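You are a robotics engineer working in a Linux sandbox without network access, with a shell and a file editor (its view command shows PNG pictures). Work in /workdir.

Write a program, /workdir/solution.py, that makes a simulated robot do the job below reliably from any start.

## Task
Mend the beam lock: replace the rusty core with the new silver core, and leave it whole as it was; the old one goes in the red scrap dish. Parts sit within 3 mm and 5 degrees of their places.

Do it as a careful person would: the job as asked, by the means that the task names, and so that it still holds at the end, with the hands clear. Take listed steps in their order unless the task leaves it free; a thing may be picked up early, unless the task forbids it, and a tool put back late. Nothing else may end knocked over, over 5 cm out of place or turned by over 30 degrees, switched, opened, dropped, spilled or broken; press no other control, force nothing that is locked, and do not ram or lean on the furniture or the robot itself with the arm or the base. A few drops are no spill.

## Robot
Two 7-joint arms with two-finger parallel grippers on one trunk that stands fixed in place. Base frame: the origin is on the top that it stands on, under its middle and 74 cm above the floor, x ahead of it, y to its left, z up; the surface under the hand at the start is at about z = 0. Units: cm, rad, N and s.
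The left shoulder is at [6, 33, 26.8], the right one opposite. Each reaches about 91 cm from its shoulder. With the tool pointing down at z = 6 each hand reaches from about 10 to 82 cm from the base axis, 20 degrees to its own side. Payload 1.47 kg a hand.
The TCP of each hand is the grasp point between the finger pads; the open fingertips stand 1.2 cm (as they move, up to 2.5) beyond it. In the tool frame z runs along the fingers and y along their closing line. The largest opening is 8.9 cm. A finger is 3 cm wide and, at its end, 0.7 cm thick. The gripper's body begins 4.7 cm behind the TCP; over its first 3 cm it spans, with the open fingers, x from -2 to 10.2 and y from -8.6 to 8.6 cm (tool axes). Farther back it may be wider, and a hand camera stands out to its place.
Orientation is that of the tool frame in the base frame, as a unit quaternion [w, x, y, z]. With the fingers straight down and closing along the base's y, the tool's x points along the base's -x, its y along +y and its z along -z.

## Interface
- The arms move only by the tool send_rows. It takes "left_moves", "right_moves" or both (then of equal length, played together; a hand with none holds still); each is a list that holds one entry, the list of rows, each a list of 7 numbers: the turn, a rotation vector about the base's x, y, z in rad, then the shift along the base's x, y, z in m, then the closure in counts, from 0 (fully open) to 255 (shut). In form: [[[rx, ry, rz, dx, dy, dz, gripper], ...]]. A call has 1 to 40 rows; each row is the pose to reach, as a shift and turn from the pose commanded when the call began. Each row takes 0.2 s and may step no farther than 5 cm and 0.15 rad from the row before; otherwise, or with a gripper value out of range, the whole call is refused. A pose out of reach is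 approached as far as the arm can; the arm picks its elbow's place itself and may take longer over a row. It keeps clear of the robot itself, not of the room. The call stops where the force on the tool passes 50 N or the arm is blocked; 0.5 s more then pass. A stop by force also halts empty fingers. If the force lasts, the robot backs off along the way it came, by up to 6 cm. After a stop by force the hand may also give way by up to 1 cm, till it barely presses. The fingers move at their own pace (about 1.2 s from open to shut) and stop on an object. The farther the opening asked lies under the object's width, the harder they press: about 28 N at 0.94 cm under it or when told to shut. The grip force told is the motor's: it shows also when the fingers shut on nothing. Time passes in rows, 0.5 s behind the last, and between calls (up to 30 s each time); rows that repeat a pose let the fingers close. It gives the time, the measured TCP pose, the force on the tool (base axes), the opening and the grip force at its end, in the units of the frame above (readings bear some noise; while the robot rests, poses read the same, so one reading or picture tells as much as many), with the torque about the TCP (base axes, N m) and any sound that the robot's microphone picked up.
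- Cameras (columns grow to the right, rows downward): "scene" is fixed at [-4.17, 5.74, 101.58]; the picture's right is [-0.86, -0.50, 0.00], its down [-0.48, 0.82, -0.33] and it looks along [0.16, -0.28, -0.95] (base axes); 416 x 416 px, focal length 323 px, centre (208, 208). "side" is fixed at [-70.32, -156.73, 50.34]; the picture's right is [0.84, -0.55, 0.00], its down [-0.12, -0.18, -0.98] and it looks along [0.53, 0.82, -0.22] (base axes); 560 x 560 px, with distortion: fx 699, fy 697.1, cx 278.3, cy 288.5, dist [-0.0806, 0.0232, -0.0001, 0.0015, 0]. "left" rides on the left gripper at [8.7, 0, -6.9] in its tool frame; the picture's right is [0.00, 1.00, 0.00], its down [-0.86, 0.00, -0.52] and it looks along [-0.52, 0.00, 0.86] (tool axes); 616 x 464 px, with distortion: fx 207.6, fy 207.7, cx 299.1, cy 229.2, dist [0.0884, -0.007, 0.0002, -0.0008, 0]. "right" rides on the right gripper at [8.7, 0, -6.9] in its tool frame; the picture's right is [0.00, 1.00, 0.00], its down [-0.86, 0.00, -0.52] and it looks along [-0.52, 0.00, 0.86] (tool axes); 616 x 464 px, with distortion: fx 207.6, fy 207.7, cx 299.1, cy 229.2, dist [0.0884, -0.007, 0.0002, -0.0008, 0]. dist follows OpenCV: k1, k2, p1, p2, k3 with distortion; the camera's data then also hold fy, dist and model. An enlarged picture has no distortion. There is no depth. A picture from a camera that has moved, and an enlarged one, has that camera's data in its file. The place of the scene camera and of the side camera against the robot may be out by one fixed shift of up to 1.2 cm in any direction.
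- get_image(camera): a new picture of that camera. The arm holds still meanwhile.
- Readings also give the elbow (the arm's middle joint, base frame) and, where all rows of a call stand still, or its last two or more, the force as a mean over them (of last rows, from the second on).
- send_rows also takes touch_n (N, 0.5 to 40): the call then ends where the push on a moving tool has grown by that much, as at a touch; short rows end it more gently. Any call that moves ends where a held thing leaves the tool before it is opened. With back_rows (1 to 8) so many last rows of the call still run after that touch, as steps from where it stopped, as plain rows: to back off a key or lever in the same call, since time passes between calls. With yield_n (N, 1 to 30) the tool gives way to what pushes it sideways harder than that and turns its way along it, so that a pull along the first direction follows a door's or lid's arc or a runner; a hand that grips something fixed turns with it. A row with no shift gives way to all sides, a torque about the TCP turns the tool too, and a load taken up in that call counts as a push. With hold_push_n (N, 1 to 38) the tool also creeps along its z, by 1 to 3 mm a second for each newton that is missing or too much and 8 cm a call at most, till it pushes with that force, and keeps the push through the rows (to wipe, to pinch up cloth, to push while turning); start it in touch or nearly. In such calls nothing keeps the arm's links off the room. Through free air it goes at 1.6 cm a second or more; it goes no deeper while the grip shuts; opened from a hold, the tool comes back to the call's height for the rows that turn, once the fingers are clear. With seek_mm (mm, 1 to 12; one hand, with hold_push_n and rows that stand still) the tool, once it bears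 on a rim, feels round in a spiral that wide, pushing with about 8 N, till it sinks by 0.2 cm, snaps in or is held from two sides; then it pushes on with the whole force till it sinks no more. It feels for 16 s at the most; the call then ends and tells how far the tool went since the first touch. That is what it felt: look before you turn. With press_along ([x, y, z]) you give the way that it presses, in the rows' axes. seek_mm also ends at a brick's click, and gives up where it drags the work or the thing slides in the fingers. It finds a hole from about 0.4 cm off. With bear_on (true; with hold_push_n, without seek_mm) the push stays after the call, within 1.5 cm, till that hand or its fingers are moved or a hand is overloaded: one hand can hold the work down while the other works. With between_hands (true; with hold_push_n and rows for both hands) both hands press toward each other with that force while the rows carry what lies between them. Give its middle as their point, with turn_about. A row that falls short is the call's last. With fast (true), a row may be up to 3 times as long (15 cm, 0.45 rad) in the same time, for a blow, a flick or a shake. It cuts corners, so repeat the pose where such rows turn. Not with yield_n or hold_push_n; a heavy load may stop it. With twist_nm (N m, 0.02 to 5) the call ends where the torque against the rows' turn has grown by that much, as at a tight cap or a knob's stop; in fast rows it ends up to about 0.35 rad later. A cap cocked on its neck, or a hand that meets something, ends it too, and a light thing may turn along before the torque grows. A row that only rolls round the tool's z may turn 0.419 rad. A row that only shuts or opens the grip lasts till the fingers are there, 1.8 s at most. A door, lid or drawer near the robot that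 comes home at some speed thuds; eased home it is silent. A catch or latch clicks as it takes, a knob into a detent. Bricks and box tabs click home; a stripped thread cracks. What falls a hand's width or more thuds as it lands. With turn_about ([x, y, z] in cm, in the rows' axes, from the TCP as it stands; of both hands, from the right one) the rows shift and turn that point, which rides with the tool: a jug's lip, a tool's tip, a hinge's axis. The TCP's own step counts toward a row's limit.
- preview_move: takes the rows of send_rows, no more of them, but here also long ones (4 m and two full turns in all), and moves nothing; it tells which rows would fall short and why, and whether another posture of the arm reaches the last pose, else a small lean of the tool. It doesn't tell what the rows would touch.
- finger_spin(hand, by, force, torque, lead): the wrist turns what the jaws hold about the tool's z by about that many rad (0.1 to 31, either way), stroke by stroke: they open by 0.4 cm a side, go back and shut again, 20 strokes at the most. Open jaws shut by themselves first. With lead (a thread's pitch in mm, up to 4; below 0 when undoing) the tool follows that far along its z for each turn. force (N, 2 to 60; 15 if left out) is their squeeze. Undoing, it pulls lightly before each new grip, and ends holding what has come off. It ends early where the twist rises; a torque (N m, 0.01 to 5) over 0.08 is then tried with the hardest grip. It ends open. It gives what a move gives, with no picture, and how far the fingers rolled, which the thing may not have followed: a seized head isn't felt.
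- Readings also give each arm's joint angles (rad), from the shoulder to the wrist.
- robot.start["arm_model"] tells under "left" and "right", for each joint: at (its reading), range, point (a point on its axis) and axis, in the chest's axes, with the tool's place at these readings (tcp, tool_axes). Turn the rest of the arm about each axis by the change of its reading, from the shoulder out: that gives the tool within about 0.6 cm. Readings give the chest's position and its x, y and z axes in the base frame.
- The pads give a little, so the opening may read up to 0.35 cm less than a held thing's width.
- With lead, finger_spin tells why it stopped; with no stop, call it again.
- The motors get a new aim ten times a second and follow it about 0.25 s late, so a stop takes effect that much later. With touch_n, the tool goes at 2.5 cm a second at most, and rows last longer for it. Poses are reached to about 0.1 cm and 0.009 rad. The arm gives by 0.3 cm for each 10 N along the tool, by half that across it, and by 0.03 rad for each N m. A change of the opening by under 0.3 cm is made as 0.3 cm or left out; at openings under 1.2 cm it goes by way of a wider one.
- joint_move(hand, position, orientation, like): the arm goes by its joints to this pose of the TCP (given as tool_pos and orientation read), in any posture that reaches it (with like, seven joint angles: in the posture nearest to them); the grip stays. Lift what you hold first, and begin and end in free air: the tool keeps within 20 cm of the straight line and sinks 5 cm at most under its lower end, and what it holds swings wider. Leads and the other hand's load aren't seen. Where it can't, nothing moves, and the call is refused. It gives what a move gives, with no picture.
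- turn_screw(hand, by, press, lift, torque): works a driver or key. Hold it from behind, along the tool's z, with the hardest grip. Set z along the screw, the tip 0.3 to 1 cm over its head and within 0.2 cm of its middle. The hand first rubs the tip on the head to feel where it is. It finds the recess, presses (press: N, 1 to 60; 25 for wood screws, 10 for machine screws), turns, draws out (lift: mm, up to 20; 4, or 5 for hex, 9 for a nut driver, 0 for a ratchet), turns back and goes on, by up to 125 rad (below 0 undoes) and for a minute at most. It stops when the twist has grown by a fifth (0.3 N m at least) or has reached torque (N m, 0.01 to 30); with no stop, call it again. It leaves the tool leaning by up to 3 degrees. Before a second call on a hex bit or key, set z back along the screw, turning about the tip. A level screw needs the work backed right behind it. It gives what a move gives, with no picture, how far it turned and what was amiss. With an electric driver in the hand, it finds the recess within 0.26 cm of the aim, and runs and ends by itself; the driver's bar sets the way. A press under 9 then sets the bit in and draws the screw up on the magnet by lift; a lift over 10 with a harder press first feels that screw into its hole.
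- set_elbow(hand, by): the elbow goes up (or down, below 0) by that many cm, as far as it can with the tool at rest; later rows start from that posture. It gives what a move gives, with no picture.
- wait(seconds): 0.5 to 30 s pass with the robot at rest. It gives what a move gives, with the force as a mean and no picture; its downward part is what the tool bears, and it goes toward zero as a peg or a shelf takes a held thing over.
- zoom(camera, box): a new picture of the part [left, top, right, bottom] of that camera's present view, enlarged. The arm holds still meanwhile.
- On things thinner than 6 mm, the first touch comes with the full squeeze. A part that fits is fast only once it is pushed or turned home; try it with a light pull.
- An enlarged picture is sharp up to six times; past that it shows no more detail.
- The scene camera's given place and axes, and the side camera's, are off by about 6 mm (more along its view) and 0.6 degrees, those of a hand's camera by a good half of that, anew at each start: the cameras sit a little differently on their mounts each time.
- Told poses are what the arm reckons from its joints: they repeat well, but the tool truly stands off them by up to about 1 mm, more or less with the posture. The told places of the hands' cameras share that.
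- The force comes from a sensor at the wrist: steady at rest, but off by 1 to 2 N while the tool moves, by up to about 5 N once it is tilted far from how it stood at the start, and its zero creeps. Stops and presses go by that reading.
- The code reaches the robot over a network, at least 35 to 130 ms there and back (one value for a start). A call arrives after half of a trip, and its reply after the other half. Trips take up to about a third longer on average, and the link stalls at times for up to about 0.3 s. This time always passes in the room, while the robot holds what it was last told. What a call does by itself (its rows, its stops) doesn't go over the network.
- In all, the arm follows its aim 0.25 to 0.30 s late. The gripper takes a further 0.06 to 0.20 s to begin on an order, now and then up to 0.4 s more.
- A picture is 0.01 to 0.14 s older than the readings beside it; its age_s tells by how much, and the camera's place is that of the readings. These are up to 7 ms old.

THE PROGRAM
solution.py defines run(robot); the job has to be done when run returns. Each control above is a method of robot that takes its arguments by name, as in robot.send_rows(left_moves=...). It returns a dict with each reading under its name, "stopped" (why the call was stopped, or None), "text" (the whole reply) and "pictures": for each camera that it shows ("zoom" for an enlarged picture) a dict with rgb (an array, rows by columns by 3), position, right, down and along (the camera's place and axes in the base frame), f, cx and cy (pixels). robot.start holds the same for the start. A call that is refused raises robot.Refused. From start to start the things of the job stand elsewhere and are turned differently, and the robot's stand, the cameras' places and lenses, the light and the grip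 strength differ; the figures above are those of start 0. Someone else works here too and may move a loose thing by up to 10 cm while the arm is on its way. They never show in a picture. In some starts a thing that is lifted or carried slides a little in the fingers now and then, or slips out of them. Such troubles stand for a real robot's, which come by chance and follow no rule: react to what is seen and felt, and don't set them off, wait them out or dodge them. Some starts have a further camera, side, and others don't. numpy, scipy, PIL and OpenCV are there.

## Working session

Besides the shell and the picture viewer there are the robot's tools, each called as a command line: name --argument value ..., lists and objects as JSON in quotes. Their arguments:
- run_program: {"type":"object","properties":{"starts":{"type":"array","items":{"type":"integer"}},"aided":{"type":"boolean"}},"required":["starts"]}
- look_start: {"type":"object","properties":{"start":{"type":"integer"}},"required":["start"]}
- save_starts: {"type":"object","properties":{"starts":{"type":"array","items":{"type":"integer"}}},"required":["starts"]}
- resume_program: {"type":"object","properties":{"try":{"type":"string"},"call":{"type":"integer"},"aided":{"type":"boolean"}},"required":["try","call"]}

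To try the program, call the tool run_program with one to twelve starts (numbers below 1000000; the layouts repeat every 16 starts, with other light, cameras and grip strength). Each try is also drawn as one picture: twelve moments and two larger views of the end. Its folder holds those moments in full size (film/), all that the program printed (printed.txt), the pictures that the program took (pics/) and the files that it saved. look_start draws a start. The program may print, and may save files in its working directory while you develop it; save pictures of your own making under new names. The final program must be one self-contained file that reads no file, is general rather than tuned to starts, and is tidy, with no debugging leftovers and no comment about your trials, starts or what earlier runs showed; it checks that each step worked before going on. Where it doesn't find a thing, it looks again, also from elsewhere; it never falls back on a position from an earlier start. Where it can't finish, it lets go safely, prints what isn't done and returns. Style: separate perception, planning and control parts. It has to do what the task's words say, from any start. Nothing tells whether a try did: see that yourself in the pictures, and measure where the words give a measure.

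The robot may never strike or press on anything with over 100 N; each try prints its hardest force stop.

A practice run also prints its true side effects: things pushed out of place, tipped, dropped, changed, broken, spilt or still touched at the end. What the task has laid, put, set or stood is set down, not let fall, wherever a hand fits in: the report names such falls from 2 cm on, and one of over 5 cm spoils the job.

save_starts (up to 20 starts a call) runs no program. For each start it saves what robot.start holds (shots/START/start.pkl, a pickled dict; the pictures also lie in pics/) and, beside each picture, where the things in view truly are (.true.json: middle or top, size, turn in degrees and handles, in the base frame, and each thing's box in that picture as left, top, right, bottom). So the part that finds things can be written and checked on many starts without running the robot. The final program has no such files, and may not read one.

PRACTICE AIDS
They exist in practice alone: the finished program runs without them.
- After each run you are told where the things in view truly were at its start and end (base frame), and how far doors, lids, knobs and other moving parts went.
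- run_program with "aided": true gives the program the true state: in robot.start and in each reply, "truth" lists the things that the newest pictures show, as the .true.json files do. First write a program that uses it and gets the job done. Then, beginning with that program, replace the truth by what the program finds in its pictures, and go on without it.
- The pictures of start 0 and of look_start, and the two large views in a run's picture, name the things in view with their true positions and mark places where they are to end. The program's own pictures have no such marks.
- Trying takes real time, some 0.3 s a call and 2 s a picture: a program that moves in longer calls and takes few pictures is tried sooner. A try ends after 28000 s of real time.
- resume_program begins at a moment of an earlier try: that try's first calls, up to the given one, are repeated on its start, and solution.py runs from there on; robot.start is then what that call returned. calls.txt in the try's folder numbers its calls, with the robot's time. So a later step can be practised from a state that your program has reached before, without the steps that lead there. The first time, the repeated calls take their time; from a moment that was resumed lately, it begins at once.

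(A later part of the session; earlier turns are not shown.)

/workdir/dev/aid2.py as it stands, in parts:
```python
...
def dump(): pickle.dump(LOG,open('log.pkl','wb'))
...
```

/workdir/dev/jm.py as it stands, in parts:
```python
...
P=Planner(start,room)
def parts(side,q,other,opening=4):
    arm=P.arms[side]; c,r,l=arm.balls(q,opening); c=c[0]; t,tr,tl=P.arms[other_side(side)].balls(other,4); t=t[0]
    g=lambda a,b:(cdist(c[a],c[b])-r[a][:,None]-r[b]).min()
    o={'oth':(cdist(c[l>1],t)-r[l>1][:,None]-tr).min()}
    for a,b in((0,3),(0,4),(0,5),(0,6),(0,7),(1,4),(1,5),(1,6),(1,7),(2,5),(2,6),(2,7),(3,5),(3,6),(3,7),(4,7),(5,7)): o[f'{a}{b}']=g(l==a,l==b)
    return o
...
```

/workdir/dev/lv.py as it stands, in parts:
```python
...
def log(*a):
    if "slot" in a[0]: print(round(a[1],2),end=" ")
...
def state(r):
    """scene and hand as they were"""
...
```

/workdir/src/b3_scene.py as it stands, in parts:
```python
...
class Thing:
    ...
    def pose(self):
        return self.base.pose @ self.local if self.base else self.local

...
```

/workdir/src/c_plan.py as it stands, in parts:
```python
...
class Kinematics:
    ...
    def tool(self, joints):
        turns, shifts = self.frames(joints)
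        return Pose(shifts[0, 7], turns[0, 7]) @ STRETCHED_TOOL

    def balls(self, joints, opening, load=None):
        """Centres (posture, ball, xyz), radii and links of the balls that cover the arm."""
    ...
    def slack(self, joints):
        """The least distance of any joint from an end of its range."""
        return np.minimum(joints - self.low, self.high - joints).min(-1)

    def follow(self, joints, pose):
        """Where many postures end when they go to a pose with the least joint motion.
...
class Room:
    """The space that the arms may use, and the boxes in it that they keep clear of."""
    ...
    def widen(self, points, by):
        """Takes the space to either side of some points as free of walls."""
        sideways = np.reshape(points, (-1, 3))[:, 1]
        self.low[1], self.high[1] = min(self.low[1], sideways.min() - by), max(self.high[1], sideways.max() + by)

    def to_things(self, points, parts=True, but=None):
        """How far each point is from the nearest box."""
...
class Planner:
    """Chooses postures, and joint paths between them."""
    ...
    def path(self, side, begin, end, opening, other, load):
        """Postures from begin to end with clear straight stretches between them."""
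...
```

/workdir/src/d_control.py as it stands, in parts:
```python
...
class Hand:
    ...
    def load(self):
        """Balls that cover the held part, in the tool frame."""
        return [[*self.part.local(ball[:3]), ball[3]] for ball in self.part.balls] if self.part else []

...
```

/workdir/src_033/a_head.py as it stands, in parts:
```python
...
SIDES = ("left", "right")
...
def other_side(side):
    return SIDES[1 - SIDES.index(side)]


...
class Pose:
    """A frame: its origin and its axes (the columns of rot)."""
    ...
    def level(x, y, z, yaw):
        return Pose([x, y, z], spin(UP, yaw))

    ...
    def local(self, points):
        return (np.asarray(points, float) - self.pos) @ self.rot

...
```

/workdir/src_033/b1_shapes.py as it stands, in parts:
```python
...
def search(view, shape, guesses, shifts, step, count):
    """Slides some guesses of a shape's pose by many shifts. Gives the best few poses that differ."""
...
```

```bash
cd /workdir; cat dev/jm.py; cat dev/lay2.py; cat dev/lg2.py; cat dev/lg.sh; cat dev/ed.py; cat dev/drop2.py
```

```text
from lv import *
import re,os
start=pickle.load(open('/workdir/shots/0/start.pkl','rb')); sc=Scene(); sc.leaflet.put(Pose([500,0,0])); room=Room(sc); room.low[:]=-200; room.high[:]=200; room.fixed=[box([500,0,0],[1,1,1])]
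P=Planner(start,room)
def parts(side,q,other,opening=4):
    arm=P.arms[side]; c,r,l=arm.balls(q,opening); c=c[0]; t,tr,tl=P.arms[other_side(side)].balls(other,4); t=t[0]
    g=lambda a,b:(cdist(c[a],c[b])-r[a][:,None]-r[b]).min()
    o={'oth':(cdist(c[l>1],t)-r[l>1][:,None]-tr).min()}
    for a,b in((0,3),(0,4),(0,5),(0,6),(0,7),(1,4),(1,5),(1,6),(1,7),(2,5),(2,6),(2,7),(3,5),(3,6),(3,7),(4,7),(5,7)): o[f'{a}{b}']=g(l==a,l==b)
    return o
def nums(s): return np.array([float(x) for x in re.findall(r'-?\d+\.?\d*(?:e-?\d+)?',s)])
GOOD=[];STRAY=[];REF=[]
for d in sorted(glob.glob('/workdir/runs/0[23]*_start*')):
    if not os.path.exists(d+'/replies.txt') or not os.path.exists(d+'/log.txt'): continue
    cur={s:Planner.REST for s in SIDES}; moves=[]; states=[]
    for l in open(d+'/replies.txt'):
        m=re.search(r'(left|right)_joint angles=\[([^\]]*)\]',l)
        if not m: continue
        s,q=m[1],nums(m[2])
        if ' joint_move ' in l[:18] and 'stopped' not in l: moves.append((s,cur[s],q,cur[other_side(s)]))
        cur[s]=q; states.append((s,q,cur[other_side(s)]))
    for l in open(d+'/log.txt'):
        if l.startswith('   jm None'):
            dev=nums(l[10:]); e=[P.arms[s].tool(q).gap(P.arms[s].tool(q-dev)) for s,b,q,o in moves]; k=np.argmin([a+20*b+5*(np.abs((m[2]-dev-m[1])*[1.25,1.25,1.25,1.25,1,1,.6]).max()>1.3) for (a,b),m in zip(e,moves)])
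            s,b,q,o=moves[k]; STRAY.append((d[-12:],s,b,q-dev,o,q,e[k][0]))
        if 'refused it found' in l:
            v=nums(l); b,like=v[:7],v[7:]; s,q,o=min(states,key=lambda x:np.abs(x[1]-b).max()); REF.append((d[-12:],s,b,like,o))
    GOOD+=moves
if __name__=='__main__':
  print(len(GOOD),len(STRAY),len(REF))
  for d,s,b,like,o,q,e in STRAY:
    p=parts(s,like,o); print(d[-8:],s[0],like,'dev %.1f'%np.abs(q-like).max(),'step %.1f'%np.abs(b-like).max(),'e%.1f'%e,'slack %.2f'%P.arms[s].slack(like),' '.join(f'{k}:{v:.1f}' for k,v in p.items() if v<4),'free %.1f'%P.arms[s].follow(like[None],P.arms[s].tool(like))[1][0],P.arms[s].tool(like).pos.round())
from lay import *
def logged(s):
    for d in sorted(glob.glob('/workdir/runs/0[2-9]*_start*'))[::-1]+sorted(glob.glob('/workdir/runs/01*_start*'))[::-1]:
        if int(d.split('start')[1])%16!=s or not glob.glob(d+'/log.pkl'): continue
        try:
            L=pickle.load(open(d+'/log.pkl','rb')); i,r=next((i,r) for i,r in enumerate(L) if 'new core' in r['scene'])
        except (StopIteration,FileNotFoundError,KeyError):
            ns=[n for n in L[-1].get('notes',[]) if n['name']=='new core' and n['pose']] if L else []
            if not ns: continue
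            sc,hand,by=state(L[-1]); sc.new_core.put(Pose(*max(ns,key=lambda n:n['support'])['pose'])); break
        sc,hand,by=state(r); break
    else:
        sc,P,T=layout(s); t=T['new silver core']; print('(truth)',end=''); lie(sc.new_core,*t['centre'][:2],np.radians(t['yaw']+90),0.9*(t['centre'][2]>1.3))
    room=Room(sc); room.widen(sc.lock.pose.pos,60)
    for part in (sc.key,sc.pin): part.put(part.berth.seats[0],sc.stand)
    sc.plate.put(None); sc.old_core.put(None)
    return sc,Planner(pickle.load(open(f'/workdir/shots/{s}/start.pkl','rb')),room)
def plot(sc,part,tools,title,half=9):
    im=np.full((464,616,3),255,np.uint8); k=232/half; c=part.middle
    px=lambda p:np.c_[308-(p[:,1]-c[1])*k,232-(p[:,0]-c[0])*k].astype(np.int32)
    for t in sc.standing(part):
        for f,h in t.boxes:
            cv2.polylines(im,[cv2.convexHull(px((t.pose@f)(cuboid(*[(-a,a) for a in h]))))],True,(120,120,120))
    for y in (-33,33): cv2.circle(im,tuple(map(int,px(np.array([[6,y,0]]))[0])),int(5.2*k),(0,0,0))
    for p in px(part.pose(part.shape.points)): cv2.circle(im,tuple(map(int,p)),1,(0,150,0))
    for (tool,o),col in zip(tools,[(255,0,0),(0,0,255),(200,0,200),(0,150,150)]):
        for s in (-1,1): cv2.polylines(im,[cv2.convexHull(px(tool(cuboid((-1.55,1.7),(s*o/2,s*(o/2+.8)),(fingertip(o)-.15,fingertip(o)-.5)))))],True,col)
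    cv2.putText(im,title[:60],(4,450),0,0.55,(0,0,0),1); return '',im
if __name__=='__main__':
  items=[]
  for s in range(16):
    sc,P=logged(s); g=P.loose_grip(sc.new_core,True); print(s,sc.new_core.middle,show(P,sc.new_core,g))
    if g.rank<0.5:
        items.append(plot(sc,sc.new_core,[(g.poses[1],g.opening)],f'{s} '+show(P,sc.new_core,g)))
  sheet(items,3,420)
from lay2 import *
def case(start,run,i,name,ho,n=1):
    L=load(start,run); r=L[i]; sc,hand,by=state(r); room=Room(sc); room.widen(sc.lock.pose.pos,60); P=Planner(pickle.load(open(f'/workdir/shots/{start%16}/start.pkl','rb')),room)
    part=by[name]; part.put(Pose(*max([n for n in L[i]['notes'] if n['name']==name],key=lambda n:n['support'])['pose']))
    t=time.time(); g=P.loose_grip(part,ho); h=P.shove(part); print(start,name,part.middle,show(P,part,g),'\n    ',show(P,part,h),round(time.time()-t,1))
    return plot(sc,part,([(g.poses[1],g.opening)] if g.side else [(Pose([99,0,0]),1)])+([(p,0) for p in h.poses[1:]]),f'{start} '+show(P,part,g))
if __name__=='__main__':
    L=load(193,28); i=max(k for k,r in enumerate(L) if any(n['name']=='rusty core' and n['support']>.6 for n in r['notes']))
    sheet([case(199,31,34,'rusty core',False),case(198,31,51,'new core',True),case(195,31,58,'ring pin',True),case(196,28,46,'rusty core',False),case(195,28,53,'ring pin',True),case(193,28,i,'rusty core',False)],3,420)
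# lg.sh start [pattern to drop]
d=$(ls -d /workdir/runs/*_start$1 | tail -1); grep -v "${2:-XXXX}" $d/log.txt | cut -c1-170
def sub(f,a,b,n=1):
    f='/workdir/src/'+f+'.py' if '/' not in f else f
    s=open(f).read(); assert s.count(a)>=1,(f,a); open(f,'w').write(s.replace(a,b) if n==0 else s.replace(a,b,n))
def between(f,a,b,new):
    f='/workdir/src/'+f+'.py' if '/' not in f else f
    s=open(f).read(); i=s.index(a); j=s.index(b,i); open(f,'w').write(s[:i]+new+s[j:])

# lets parts slip on purpose during the real job
class Slip(Spy):
    def __init__(s,r):
        Spy.__init__(s,r); s.rng=np.random.default_rng(int(r.start['pictures']['scene']['rgb'].sum())); s.plan={}; s.n=0
    def send_rows(s,**k):
        go=Spy.__getattr__(s,'send_rows')
        side='left' if 'left_moves' in k else 'right'; h=JOB[0].hands[side]; rows=k[side+'_moves'][0]
        if h.part and h.part.base is h and len(k)==1 and len(rows)>2 and rows[-1][6]==255 and np.linalg.norm(rows[-1][3:6])>0.04:
            n=h.part.name
            if n not in s.plan: s.plan[n]=s.rng.integers(0,4 if 'core' not in n else 2) if n in WHICH and s.rng.random()<WHICH[n] else -1
            s.plan[n]-=1
            if s.plan[n]==-1:
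                j=s.rng.integers(1,len(rows)); go(**{side+'_moves':[rows[:j+1]]})
                c=255*(1-(h.width+0.8)/8.88)
                go(**{side+'_moves':[[[0,0,0,0,0,0,c]]*4]}); o=go(**{side+'_moves':[[[0,0,0,0,0,0,255]]*3]})
                log('DROP',n,o[side+'_tool_pos']); o['stopped']='left the tool'; return o
        return go(**k)
Spy0=Spy
def run(robot):
    try: _run(Slip(robot))
    finally:
        pickle.dump(LOG,open('log.pkl','wb')); OUT.close(); REPL.close()
        print(''.join(l for l in open('log.txt') if 'TROUBLE' in l)[:600],'cpu',round(time.process_time()))
WHICH={'key':.6,'ring pin':.8,'plate':.5,'rusty core':.4,'new core':.5}
```

```bash
cd /workdir; grep -n "leant" runs/036_start239/replies.txt | cut -c1-600; echo; grep -n "by joints\|jm \|refused\|TROUBLE\|STOP\|^[a-z]" runs/036_start239/log.txt | cut -c1-220 | head -90; cat runs/036_start239/printed.txt | head -30
```

```text
301:307 joint_move t=501.3 left_tool_pos=[43.55, -2.14, 36.38] left_orientation=[0.766, 0.61, 0.088, 0.181] left_force=[-0.4, -0.6, 0.5] left_moment=[0.01, -0.06, 0.07] left_grip_width=4.72 left_grip_force=0.0 left_joint angles=[2.32, -1.121, -1.724, 2.599, -0.764, -0.864, 0.859] the left forearm leant on something, up to 8 N=
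302:308 joint_move t=502.9 left_tool_pos=[25.79, 1.9, 31.44] left_orientation=[0.772, 0.516, -0.216, 0.302] left_force=[-0.5, -0.3, 0.6] left_moment=[0.01, -0.06, 0.06] left_grip_width=4.72 left_grip_force=0.2 left_joint angles=[2.351, -1.11, -2.112, 2.827, -1.487, -1.066, 0.398] the left forearm leant on something, up to 10 N=

1:find the lock, the stand, the dish and the new core
12:   by joints left None [ 2.28  0.39 -2.32  1.75  0.05  1.55  2.79] [ 0.94 -0.65 -0.07  2.2  -0.04  1.59 -2.25] 0.84
25:take the key out
33:   STOP 86 send_rows stopped in row 20 (left hand): the force on the tool changed by as much as was asked; the commanded pose now lies on the row's line, as far along as the tool got
38:take the ring pin out
44:   by joints left ring pin [-0.2  -1.14  1.03  2.6   0.9   1.45  2.06] [ 1.21 -0.76 -0.85  2.82  2.48 -1.   -0.51] 0.81
45:   refused it found no way there; nothing moved [ 0.33 -1.    0.33  2.68  1.49  0.53  1.1 ] [ 0.84 -0.87 -0.36  2.77  2.07 -0.37  0.16]
46:   refused it found no way there; nothing moved [ 0.33 -1.    0.33  2.68  1.49  0.53  1.1 ] [ 0.77 -0.88 -0.23  2.6   2.02 -0.16  0.27]
47:   by joints left ring pin [ 0.33 -1.    0.33  2.68  1.49  0.53  1.1 ] [ 0.59 -0.45 -0.48  2.76  2.86 -0.81 -1.09] 0.79
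48:   refused it found no way there; nothing moved [ 0.33 -1.    0.33  2.68  1.49  0.53  1.1 ] [ 0.48 -0.79 -0.12  2.74  2.25 -0.23 -0.19]
49:   by joints left ring pin [ 0.33 -1.    0.33  2.68  1.49  0.53  1.1 ] [ 1.78  0.75 -2.3   2.82 -2.49 -0.99 -2.5 ] 0.81
50:   STOP 111 joint_move stopped (left hand): the held thing left the tool; the commanded pose is now the measured one
51:   jm stopped (left hand): the held thing left the tool; the commanded pose is now the measured one [-0.1  -0.02  0.14 -0.07 -0.06  0.01  0.25]
52:  TROUBLE the ring pin left the fingers
57:take the plate off
58:   by joints left None [ 0.7   0.72 -1.48  1.62 -2.41 -1.47 -0.83] [ 1.17 -0.52 -0.03  2.72 -0.02  0.94 -1.75] 0.84
63:   STOP 132 send_rows stopped in row 8 (left hand): the held thing left the tool; the commanded pose is now the measured one
65:  TROUBLE the plate left the fingers
97:   by joints left plate [ 1.05 -0.06 -0.06  2.48 -0.    0.72 -1.94] [ 1.05  0.49  0.03  1.71 -0.01  0.94 -1.86] 0.84
99:   STOP 165 send_rows stopped in row 21 (left hand): the force on the tool changed by as much as was asked; the commanded pose now lies on the row's line, as far along as the tool got
113:put the rusty core in the scrap dish
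121:   STOP 187 send_rows stopped in row 22 (left hand): the force on the tool changed by as much as was asked; the commanded pose now lies on the row's line, as far along as the tool got
127:   by joints left None [ 1.14  0.61  0.26  1.46 -0.16  1.09  0.4 ] [ 1.31  0.58  0.03  1.4  -0.02  1.16  1.35] 0.8
131:   by joints left None [ 1.48  0.59 -0.2   1.41  0.12  1.16  2.76] [ 1.32  0.56  0.03  1.38 -0.02  1.2   1.35] 0.8
133:fit the new core
137:   by joints left None [ 1.29  0.56  0.07  1.38 -0.04  1.2   1.36] [ 1.05  0.84 -2.08  2.85 -2.26 -1.01  0.78] 0.81
143:   by joints right None [ 2.3   0.38 -2.33  1.75  0.04  1.55 -2.67] [ 1.23 -0.9  -0.63  2.9   0.08  0.56  2.19] 0.81
152:   STOP 256 send_rows stopped in row 30 (right hand): the force on the tool changed by as much as was asked; the commanded pose now lies on the row's line, as far along as the tool got
160:fit the plate
167:   by joints right plate [ 1.29 -0.6  -0.87  2.88 -0.65  0.8   0.78] [-0.26  0.77  0.46  2.75 -1.39 -1.3  -0.35] 0.84
168:   refused it found no way there; nothing moved [ 0.1   0.43  0.27  2.69 -1.29 -0.97 -0.21] [-0.26  0.77  0.46  2.75 -1.39 -1.3  -0.35]
169:   refused it found no way there; nothing moved [ 0.1   0.43  0.27  2.69 -1.29 -0.97 -0.21] [-0.26  0.77  0.46  2.75 -1.39 -1.3  -0.35]
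170:   by joints right plate [ 0.1   0.43  0.27  2.69 -1.29 -0.97 -0.21] [ 2.88 -0.77 -2.68  2.75 -1.39 -1.3  -0.35] 0.79
171:   refused it found no way there; nothing moved [ 1.43 -0.15 -1.16  2.71 -1.34 -1.16 -0.27] [ 2.18 -0.47 -1.94  2.73 -1.37 -1.22 -0.32]
172:   by joints left None [ 2.38  0.36 -2.39  1.75  0.01  1.55 -2.11] [ 2.34 -0.7  -2.44  2.79 -1.73 -1.1  -0.13] 0.81
173:   jm None [-0.47 -0.9   0.99 -0.06  3.31  1.25  2.75]
175:  TROUBLE the plate isn't seen in the right hand
177:   by joints left None [ 2.27  0.4  -2.32  1.75  0.07  1.55 -0.17] [ 2.36 -0.69 -2.46  2.79 -1.72 -1.12 -0.14] 0.81
178:   jm None [-1.08 -0.96  0.47  0.29  1.15  1.48 -1.28]
179:   jm None [ 0.15 -0.61  0.28  0.05  1.17  0.09 -1.23]
181:  TROUBLE the plate isn't seen in the right hand
183:   by joints left None [ 2.28  0.4  -2.33  1.76  0.06  1.55 -0.17] [ 2.37 -0.69 -2.47  2.79 -1.71 -1.13 -0.14] 0.81
185:  TROUBLE the plate isn't seen in the right hand
186:   STOP 361 joint_move stopped (left hand): the force on the tool passed its limit at 78 N (the readings are from after the stop); the commanded pose is now the measured one
187:   jm stopped (left hand): the force on the tool passed its limit at 78 N (the readings are from after the stop); the commanded pose is now the measured one [-0.17 -0.04  0.19 -0.1  -0.2   0.01  0.2 ]
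188:  TROUBLE the left arm met something at [61. 46. 27.]
190:   by joints left None [ 2.26  0.4  -2.32  1.75  0.06  1.55  0.91] [ 2.43 -0.66 -2.51  2.8  -1.69 -1.17 -0.15] 0.81
191:   jm None [-1.15 -0.99  0.52  0.28  1.12  1.53 -1.27]
192:   by joints left None [ 1.28 -1.65 -1.99  3.08 -0.57  0.35 -1.42] [-0.71  0.66  0.63  2.8  -1.69 -1.17 -0.15] 0.81
193:   jm None [ 0.55 -0.14 -0.47  0.    0.12 -0.31 -0.02]
195:  TROUBLE the plate isn't seen in the right hand
197:   by joints left None [ 2.28  0.39 -2.33  1.75  0.06  1.55 -0.2 ] [ 2.43 -0.66 -2.51  2.8  -1.69 -1.17 -0.15] 0.81
199:  TROUBLE the plate isn't seen in the right hand
201:   by joints left None [ 2.35  0.37 -2.37  1.75  0.02  1.55 -0.16] [ 2.42 -0.67 -2.5   2.79 -1.7  -1.16 -0.15] 0.81
203:  TROUBLE the plate isn't seen in the right hand
205:   by joints left None [ 2.38  0.36 -2.39  1.75  0.01  1.55 -0.14] [ 2.36 -0.69 -2.46  2.79 -1.72 -1.12 -0.14] 0.81
206:   jm None [-0.79 -0.9   1.    0.22  2.49  1.32 -2.27]
207:   STOP 442 joint_move stopped (right hand): the held thing left the tool; the commanded pose is now the measured one
208:   jm stopped (right hand): the held thing left the tool; the commanded pose is now the measured one [-0.22 -0.31  0.59  0.05  1.97  1.    1.18]
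209:  TROUBLE the left arm met something at [29. -3. 27.]
210:  TROUBLE the plate left the fingers
211:   by joints right None [ 2.72 -0.84 -2.58  2.74 -1.45 -1.18 -0.4 ] [ 1.4  -0.32 -0.11  2.27 -0.04  1.19 -0.25] 0.84
212:   jm None [ 0.11  0.69 -0.19  0.02  0.32 -0.63 -0.06]
229:   by joints right None [ 1.37 -0.32 -0.08  2.27 -0.02  1.19 -0.27] [ 0.8  -0.45 -0.03  2.65 -0.01  0.95 -2.35] 0.84
230:   by joints right None [ 0.81 -0.45 -0.04  2.65 -0.01  0.95 -2.36] [ 0.84 -0.45 -0.07  2.65 -0.04  0.95  2.45] 0.84
234:   by joints left None [ 2.27  0.4  -2.32  1.75  0.06  1.55  0.11] [ 0.8  -0.49  0.34  2.94 -0.31  0.31 -2.26] 0.36
237:   STOP 497 send_rows stopped in row 9 (left hand): the force on the tool changed by as much as was asked; the commanded pose now lies on the row's line, as far along as the tool got
240:  TROUBLE the fingers missed the plate
241:  TROUBLE no hand gets at the plate
242:  TROUBLE no hand gets at the plate
243:  TROUBLE no hand gets at the plate
244:  TROUBLE no hand gets at the plate
245:  TROUBLE no hand gets at the plate
Stopped because no hand gets at the plate. Not done: fit the plate; fit the ring pin; fit the key; take the hands away.
  TROUBLE the ring pin left the fingers
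  TROUBLE the plate left the fingers
  TROUBLE the plate isn't seen in the right hand
  TROUBLE the plate isn't seen in the right hand
  TROUBLE the plate isn't seen in the right hand
  TROUBLE the left arm met something at [61. 46. 27.]
  TROUBLE the plate isn't seen in the right hand
  TROUBLE the plate isn't seen in the right hand
  TROUBLE the plate isn't seen in the right hand
  TROUBLE the left arm met something at [29. -3. 27.]
  TROUBLE the plate left the fingers
  TROUBLE the fingers missed the plate
  TROUBLE no hand gets at the plate
  TROUBLE cpu 194
```

```bash
cd /workdir; ls runs/036_start239 runs/036_start239/film; python - <<'E'
import json,glob
for f in sorted(glob.glob('shots/15/pics/*scene*.true.json')):
    for t in json.load(open(f)) if isinstance(json.load(open(f)),list) else json.load(open(f)).get('things',[]):
        print(t)
E
```

```text
runs/036_start239:
calls.txt
film
film.png
log.pkl
log.txt
pics
printed.txt
replies.txt
solution.py

runs/036_start239/film:
00_0s.png
01_38s.png
02_63s.png
03_109s.png
04_149s.png
05_209s.png
06_265s.png
07_370s.png
08_458s.png
09_628s.png
10_736s.png
11_838s.png
{'name': 'carrier beam', 'centre': [18.4, 6.0, 4.2], 'size': [39.6, 10.9, 8.4], 'yaw': -77.0, 'tilt': 0, 'foot_top_z': [0.0, 8.4], 'box': [125, 157, 263, 302]}
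{'name': 'new silver core', 'centre': [19.2, 43.4, 1.8], 'size': [1.9, 1.9, 3.2], 'yaw': -32.0, 'tilt': 80, 'foot_top_z': [0.6, 3.0], 'box': [257, 366, 272, 375]}
{'name': 'retaining plate', 'centre': [18.4, 6.0, 8.1], 'size': [3.4, 8.4, 0.8], 'yaw': -77.0, 'tilt': 0, 'foot_top_z': [7.7, 8.5], 'box': [174, 205, 208, 237]}
{'name': 'ring pin', 'centre': [21.1, 6.6, 8.5], 'size': [2.2, 0.7, 4.7], 'yaw': -77.0, 'tilt': 0, 'foot_top_z': [6.2, 10.9]}
{'name': 'blue key', 'centre': [18.4, 6.0, 8.8], 'size': [2.4, 0.6, 5.3], 'yaw': -77.0, 'tilt': 0, 'foot_top_z': [6.2, 11.4], 'box': [187, 213, 195, 224]}
{'name': 'scrap dish', 'top': [20.5, -27.7, 0.4], 'size': [12.4, 9.4], 'yaw': -71.0}
{'name': 'beam lock leaflet', 'centre': [43.7, 10.8, 13.3], 'size': [42.0, 19.3, 26.5], 'yaw': -103.0, 'tilt': 0, 'foot_top_z': [0.0, 26.5], 'box': [31, 185, 152, 406]}
{'name': 'core stand', 'centre': [18.7, 37.2, 1.2], 'size': [13.0, 11.0, 2.3], 'yaw': -82.0, 'tilt': 0, 'foot_top_z': [0.0, 2.3], 'box': [219, 308, 288, 383]}
{'name': 'red scrap dish', 'centre': [20.5, -27.7, 1.5], 'size': [13.0, 10.0, 3.0], 'yaw': -71.0, 'tilt': 0, 'foot_top_z': [0.0, 3.0], 'box': [99, 98, 157, 153]}
```

View /workdir/runs/036_start239/film.png

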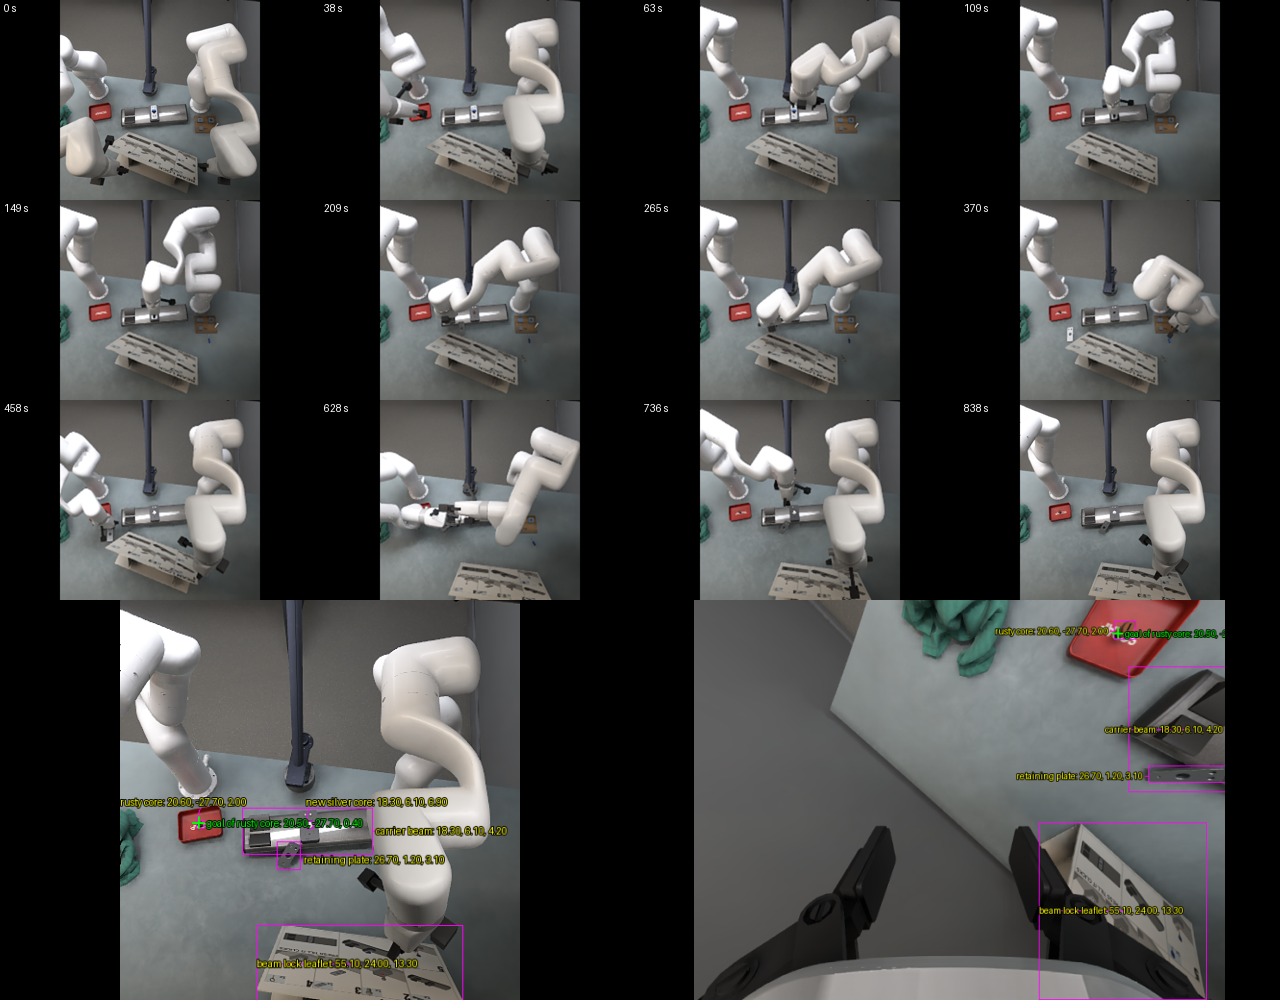

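```bash
cd /workdir/dev; cat lv.py | head -60; cat > chk239.py <<'E'
from lv import *
import re
def nums(s): return np.array([float(x) for x in re.findall(r'-?\d+\.?\d*(?:e-?\d+)?',s)])
L=load(239,36); r=[r for r in L if r['call']<290][-1]; sc,hand,by=state(r)
print(sc.leaflet.pose.pos,np.degrees(sc.leaflet.pose.yaw),r['truth']['beam lock leaflet'])
room=Room(sc); room.widen(sc.lock.pose.pos,60); P=Planner(pickle.load(open('/workdir/shots/15/start.pkl','rb')),room)
prev={}
for l in open('/workdir/runs/036_start239/replies.txt'):
    n=int(l.split()[0]); m=re.search(r'(left|right)_joint angles=\[([^\]]*)\]',l)
    if not m: continue
    s,q=m[1],nums(m[2])
    if 280<n<313 and 'joint_move' in l:
        way=np.linspace(prev[s],q,20); c,rr,lk=P.arms[s].balls(way,4.7); g=room.to_things(c,parts=False)-rr; g[:,lk<2]=99
        k=np.unravel_index(g.argmin(),g.shape)
        print(n,re.search(r't=\S+',l)[0],s,q,P.arms[s].tool(q).pos.round(),'way %.1f link %d'%(g.min(),lk[k[1]]),'end %.1f'%g[-1].min(),'leant' in l)
    prev[s]=q
for r in L:
    if 270<r['call']<330: print(r['call'],r['truth']['beam lock leaflet']['centre'],r['truth']['retaining plate'])
E
python chk239.py; grep -h "pulled plate" ../runs/03*/log.txt | head -12
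```

```text
import sys,time,pickle,glob; sys.path.insert(0,'/workdir/dev')
for f in('a_head','b1_shapes','b2_models','b3_scene','c_plan'): exec(open(f'/workdir/src/{f}.py').read())
np.set_printoptions(precision=2,suppress=True,linewidth=170)
def log(*a):
    if "slot" in a[0]: print(round(a[1],2),end=" ")
def note(*a): pass
NAMES={'beam lock':'carrier beam','stand':'core stand','scrap dish':'red scrap dish','leaflet':'beam lock leaflet','key':'blue key','ring pin':'ring pin','plate':'retaining plate','rusty core':'rusty core','new core':'new silver core'}
def load(start,run=None):
    d=sorted(glob.glob(f'/workdir/runs/{"*" if run is None else "%03d"%run}_start{start}'))[-1]
    return pickle.load(open(d+'/log.pkl','rb'))
class H:
    def __init__(s,side,pose,opening,joints): s.side,s.pose,s.opening,s.joints,s.part=side,Pose(*pose),opening,joints,None
def state(r):
    """scene and hand as they were"""
    sc=Scene(); hands={k:H(k,*v) for k,v in r['hands'].items()}
    for h in hands.values(): h.other=hands[other_side(h.side)]
    by={t.name:t for t in sc.things}; by.update(hands)
    for t in sc.things:
        if t.name in r['scene']:
            p,b=r['scene'][t.name]; t.put(Pose(*p),by.get(b))
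            if b in hands: hands[b].part=t
    return sc,hands[r['side']],by
def picture(r): return {'rgb':cv2.imdecode(r['png'],1),'f':r['f'],'cx':r['centre'][0],'cy':r['centre'][1]}
class Replay(Eyes):
    """Eyes that see only logged pictures (crops of them for closer views)."""
    def __init__(s,L,i):
        s.r=L[i]; s.scene,s.hand,s.by=state(s.r); s.cam=Pose(*s.r['camera']); s.mounts={s.hand.side:s.hand.pose.inverse()@s.cam}
        s.pool=[r for r in L if r['side']==s.r['side'] and Pose(*r['camera']).gap(s.cam)[0]<0.03 and Pose(*r['camera']).gap(s.cam)[1]<0.003]; s.seen=[]
    def picture(s,hand,point,radius):
        seen=s.cam.local(point); want=min(308*seen[2]/radius,1246); best=None
        for r in s.pool:
            px=seen[:2]/seen[2]*r['f']+r['centre']; m=min(px.min(),*([616,464]-px))/r['f']*seen[2]
            k=(min(m/radius,0.4),-abs(np.log(r['f']/want)))
            if best is None or k>best[0]: best=(k,r,px)
        _,r,px=best; p=picture(r); z=want/r['f']
        if z>1.25:
            o=np.clip(px*z-[308,232],0,np.array([616,464])*(z-1))
            p=dict(rgb=cv2.warpAffine(p['rgb'],np.array([[z,0,-o[0]],[0,z,-o[1]]]),(616,464),flags=cv2.INTER_CUBIC),f=want,cx=p['cx']*z-o[0],cy=p['cy']*z-o[1])
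        return p,hand.pose
def view(r):
    e=Replay([r],0); e.picture=lambda *a:(picture(r),e.hand.pose)
    return e.view(e.hand,r['point'],r['radius'],[e.by[n] for n in r['subjects']])
def lev(r,name,z=0):
    t=r['truth'][NAMES[name]]; return Pose.level(*t['centre'][:2],z,np.radians(t['yaw']))
def draw(v,shape,im=None,col=(255,0,0),n=3000):
    im=v.rgb.copy() if im is None else im
    for x in v.project(v.edges(shape,n,2)[0]): im[int(round(x[1])),int(round(x[0]))]=col
    return im
def shape_of(n):
    sc=Scene(); t=next(t for t in sc.things if t.name==n['name'])
    return sum((p.shape.at(p.seat) for p in sc.things if p.name in n['fitted']),t.shape)
def crop(v,point,half,im=None):
    im=v.rgb if im is None else im; c=v.project(point); z=232/(half*v.scale(point))
    return cv2.warpAffine(im,np.array([[z,0,308-z*c[0]],[0,z,232-z*c[1]]]),(616,464),flags=cv2.INTER_CUBIC)
def sheet(items,cols=3,w=616,out='/workdir/dev/m.png'):
    ims=[]
    for t,im in items:
        im=cv2.resize(im,(w,int(w*464/616)),interpolation=cv2.INTER_AREA if w<im.shape[1] else cv2.INTER_CUBIC).copy(); cv2.putText(im,t,(4,14),0,0.5,(255,255,0),1); ims.append(im)
    while len(ims)%cols: ims.append(np.zeros_like(ims[0]))
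    cv2.imwrite(out,np.vstack([np.hstack(ims[i:i+cols]) for i in range(0,len(ims),cols)])[...,::-1])
[34.19 12.78 -0.01] -102.63764519227779 {'name': 'beam lock leaflet', 'centre': [43.7, 10.8, 13.3], 'size': [42.0, 19.3, 26.5], 'yaw': -103.0, 'tilt': 0, 'foot_top_z': [0.0, 26.5]}
284 t=468.0 right [ 0.54 -0.28 -0.53  2.6  -0.85 -0.02  0.24] [ 55. -26.  25.] way 3.4 link 7 end 9.4 False
285 t=469.7 right [ 0.57 -0.28 -0.6   2.25 -1.06 -0.71  0.18] [ 56. -19.  55.] way 9.4 link 7 end 18.9 False
286 t=471.0 right [ 0.67 -0.12 -0.13  2.54 -1.13 -0.53  0.11] [38.  6. 28.] way 4.0 link 7 end 4.7 False
287 t=471.9 right [ 0.67 -0.09 -0.1   2.57 -1.11 -0.52  0.07] [37.  7. 25.] way 4.5 link 7 end 4.5 False
288 t=473.4 right [ 0.1   0.43  0.27  2.69 -1.29 -0.97 -0.21] [28.  2. 13.] way 2.7 link 7 end 3.8 False
291 t=475.0 right [ 0.75  0.13 -0.43  2.7  -1.31 -1.05 -0.24] [31.  1. 21.] way 3.8 link 7 end 6.3 False
292 t=476.6 right [ 1.43 -0.15 -1.16  2.71 -1.34 -1.16 -0.27] [31. -0. 33.] way 6.3 link 7 end 11.0 False
294 t=478.3 right [ 2.13 -0.49 -1.89  2.73 -1.37 -1.2  -0.33] [32. -3. 34.] way 9.1 link 7 end 9.1 False
295 t=479.9 right [ 2.74 -0.83 -2.58  2.75 -1.42 -1.19 -0.38] [28. -2. 18.] way 3.9 link 5 end 3.9 False
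299 t=485.6 left [ 2.5   0.3  -2.09  1.78 -0.25  0.81 -1.48] [58.  9. 49.] way 13.3 link 7 end 18.7 False
300 t=487.2 left [ 2.51  0.09 -2.02  2.02 -0.56  0.02 -1.02] [60. -1. 45.] way 16.2 link 7 end 16.2 False
301 t=488.7 left [ 2.38 -0.15 -1.93  2.24 -0.84 -0.54 -0.71] [54. -4. 39.] way 8.1 link 7 end 8.1 False
302 t=493.1 left [ 2.02 -1.2  -1.14  2.39  2.18  0.07  2.42] [41. -2. 38.] way -4.6 link 7 end 9.2 False
303 t=495.2 left [ 2.16 -1.26 -1.1   2.42  1.67 -0.14  2.34] [39. -4. 35.] way 6.7 link 7 end 6.7 False
304 t=497.0 left [ 2.22 -1.21 -1.15  2.34  0.98 -0.35  2.  ] [50. -2. 38.] way 3.2 link 7 end 4.2 False
305 t=498.6 left [ 2.28 -1.13 -1.19  2.26  0.31 -0.56  1.68] [56.  1. 50.] way 3.5 link 7 end 11.5 False
306 t=499.9 left [ 2.3  -1.12 -1.46  2.43 -0.23 -0.72  1.27] [53. -1. 42.] way 6.7 link 5 end 6.7 False
307 t=501.3 left [ 2.32 -1.12 -1.72  2.6  -0.76 -0.86  0.86] [44. -2. 36.] way 3.3 link 7 end 3.3 True
308 t=502.9 left [ 2.35 -1.11 -2.11  2.83 -1.49 -1.07  0.4 ] [26.  2. 31.] way 3.2 link 7 end 7.4 True
309 t=504.3 left [ 2.24 -0.77 -2.37  2.79 -1.77 -1.02 -0.12] [28.  8. 22.] way 7.0 link 6 end 7.5 False
273 [43.7, 10.8, 13.3] {'name': 'retaining plate', 'centre': [33.8, -18.1, 2.9], 'size': [3.4, 8.4, 0.8], 'yaw': 102.0, 'tilt': 142, 'foot_top_z': [0.0, 5.9]}
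274 [43.7, 10.8, 13.3] {'name': 'retaining plate', 'centre': [33.8, -18.1, 2.9], 'size': [3.4, 8.4, 0.8], 'yaw': 102.0, 'tilt': 142, 'foot_top_z': [0.0, 5.9]}
279 [43.7, 10.8, 13.3] {'name': 'retaining plate', 'centre': [33.8, -18.1, 2.9], 'size': [3.4, 8.4, 0.8], 'yaw': 102.0, 'tilt': 142, 'foot_top_z': [0.0, 5.9]}
312 [39.8, 20.1, 13.3] {'name': 'retaining plate', 'centre': [28.1, 3.2, 18.5], 'size': [3.4, 8.4, 0.8], 'yaw': 178.0, 'tilt': 155, 'foot_top_z': [16.4, 20.6]}
  pulled plate left [-0.2 -0.7 -0.8] pop
  pulled plate left [-0.2  0.2 -0.7] 
  pulled plate left [-0.1  2.6 -0.9] pop
  pulled plate left [ 0.3  0.1 -0.9] pop
  pulled plate left [ 0.3  0.6 -0.7] pop
  pulled plate left [ 0.1  0.1 -0.4] 
  pulled plate left [ 1.7  0.4 -4.3] 
  pulled plate left [ 0.5  1.7 -0.6] pop
  pulled plate right [ 0.  -0.1 -0.7] 
  pulled plate left [ 0.3 -0.2 -1. ] pop
  pulled plate left [ 0.   0.3 -0.4] 
  pulled plate left [ 0.4 -1.1 -1.3] pop
```

```bash
cd /workdir/dev; cat > jm2.py <<'E'
from lv import *
import re,os,json
from jm import nums,P,parts
rows=[]
LEAF={}
for s in range(16):
    for f in glob.glob(f'/workdir/shots/{s}/pics/*.true.json'):
        j=json.load(open(f)); j=j if isinstance(j,list) else j.get('things',[])
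        for t in j:
            if 'leaflet' in t['name']: LEAF[s]=t
def feat(s,b,q,o,lay):
    way=np.linspace(b,q,6); arm=P.arms[s]
    ps=[parts(s,w,o) for w in way[1:]]; f={k:min(p[k] for p in ps) for k in ps[0]}
    c,r,l=arm.balls(way[1:],4); t=LEAF[lay]; fr=Pose.level(*t['centre'],np.radians(t['yaw']))
    out=np.abs(fr.local(c))-np.array(t['size'])/2; d=np.linalg.norm(np.maximum(out,0),axis=-1)+np.minimum(out.max(-1),0)-r
    f['leafbox']=d[:,l>1].min(); f['leafbox_arm']=d[:,(l>1)&(l<7)].min(); f['z']=(c[:,l>1,2]-r[l>1]).min(); f['x']=-(c[:,:,0]+r).max(); f['top']=-(c[:,:,2]+r).max()
    f['slack']=arm.slack(q); f['free']=arm.follow(q[None],arm.tool(q))[1][0]; f['j2']=abs(q[1]); f['j6']=abs(q[5]); f['step']=-np.abs(b-q).max()
    z=np.array([arm.tool(w).pos[2] for w in way]); f['sink']=z.min()-min(z[0],z[-1])
    f['tipz']=-arm.tool(q).rot[2,2]
    return f
if __name__=='__main__':
  for d in sorted(glob.glob('/workdir/runs/0[23]*_start*')):
    if not os.path.exists(d+'/replies.txt') or not os.path.exists(d+'/log.txt'): continue
    lay=int(d.split('start')[1])%16
    cur={s:Planner.REST for s in SIDES}; moves=[]; states=[]
    for l in open(d+'/replies.txt'):
        m=re.search(r'(left|right)_joint angles=\[([^\]]*)\]',l)
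        if not m: continue
        s,q=m[1],nums(m[2])
        if ' joint_move ' in l[:18] and 'stopped' not in l and np.abs(q-cur[s]).max()<1.8: moves.append((s,cur[s],q,cur[other_side(s)]))
        cur[s]=q; states.append((s,q,cur[other_side(s)]))
    for s,b,q,o in moves: rows.append((0,d[-12:],s,b,q,feat(s,b,q,o,lay)))
    seen=set()
    for l in open(d+'/log.txt'):
        if 'refused it found' in l and l not in seen:
            seen.add(l); v=nums(l); b,like=v[:7],v[7:]; s,q,o=min(states,key=lambda x:np.abs(x[1]-b).max()); rows.append((1,d[-12:],s,b,like,feat(s,b,like,o,lay)))
  pickle.dump(rows,open('jm2.pkl','wb'))
  y=np.array([r[0] for r in rows]); print(len(y),y.sum())
  for k in rows[0][5]:
    v=np.array([r[5][k] for r in rows]); auc=(v[y==1][:,None]<v[y==0][None]).mean()
    print(k,'auc %.2f'%auc,'ref',np.percentile(v[y==1],[10,50,90]),'good',np.percentile(v[y==0],[0.2,1,5,50]))
E
time python jm2.py
```

```text
4604 102
oth auc 0.45 ref [12.51 27.43 40.21] good [ 2.04  3.2   4.62 26.16]
03 auc 0.61 ref [17.73 20.14 21.61] good [13.85 15.39 17.03 21.06]
04 auc 0.75 ref [25.49 28.48 31.24] good [20.08 22.69 25.23 31.3 ]
05 auc 0.85 ref [18.86 22.27 29.39] good [10.31 15.6  19.65 37.15]
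06 auc 0.79 ref [17.85 25.32 32.6 ] good [ 9.44 12.42 17.18 40.84]
07 auc 0.64 ref [ 7.96 27.16 35.16] good [ 4.17  5.29  9.8  32.51]
14 auc 0.80 ref [15.14 17.05 19.73] good [11.69 12.55 14.4  19.73]
15 auc 0.84 ref [ 7.92 12.32 19.6 ] good [ 5.17  6.76 10.29 26.04]
16 auc 0.79 ref [ 9.17 16.45 26.  ] good [ 4.41  6.22  9.83 31.91]
17 auc 0.65 ref [ 7.41 21.63 28.9 ] good [ 3.02  4.26  7.04 27.28]
25 auc 0.81 ref [ 8.35 10.9  15.14] good [ 4.66  6.09  8.27 18.19]
26 auc 0.78 ref [12.18 18.05 25.48] good [ 8.03  9.04 11.77 29.03]
27 auc 0.61 ref [12.95 24.79 30.2 ] good [ 5.19  7.96 11.45 28.27]
35 auc 0.67 ref [10.03 10.64 10.84] good [ 7.55  8.46  9.78 10.84]
36 auc 0.75 ref [19.45 22.81 25.28] good [14.67 15.22 17.23 25.72]
37 auc 0.51 ref [25.61 30.67 33.59] good [14.64 17.   18.79 30.12]
47 auc 0.55 ref [16.26 20.67 21.8 ] good [ 8.68 10.26 12.35 20.8 ]
57 auc 0.40 ref [4.93 4.93 4.93] good [3.75 4.84 4.93 4.93]
leafbox auc 0.63 ref [-4.51  1.93  8.55] good [-6.99 -6.23 -4.76  4.07]
leafbox_arm auc 0.72 ref [ 2.32 10.89 15.22] good [-5.36 -2.41  2.03 15.62]
z auc 0.43 ref [ 6.4  19.93 21.4 ] good [ 3.21  4.54  6.99 21.4 ]
x auc 0.38 ref [-55.07 -43.88 -28.43] good [-65.3  -64.87 -62.21 -50.08]
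top auc 0.18 ref [-62.54 -60.87 -55.56] good [-76.4  -71.92 -71.18 -65.24]
slack auc 0.67 ref [0.34 0.46 0.85] good [0.11 0.16 0.26 0.68]
free auc 0.74 ref [0.99 4.33 8.78] good [0.48 1.03 2.16 8.  ]
j2 auc 0.36 ref [0.1  0.66 0.97] good [0.   0.01 0.04 0.39]
j6 auc 0.81 ref [0.12 0.43 1.37] good [0.01 0.06 0.24 1.37]
step auc 0.69 ref [-1.12 -0.79 -0.36] good [-1.66 -1.61 -1.25 -0.59]
sink auc 0.11 ref [-0.06  0.    0.  ] good [-2.52 -1.57 -0.59  0.  ]
tipz auc 0.80 ref [0.27 0.58 0.9 ] good [-0.21  0.01  0.33  0.97]
real	0m20.752s
user	0m20.447s
sys	0m0.166s
```

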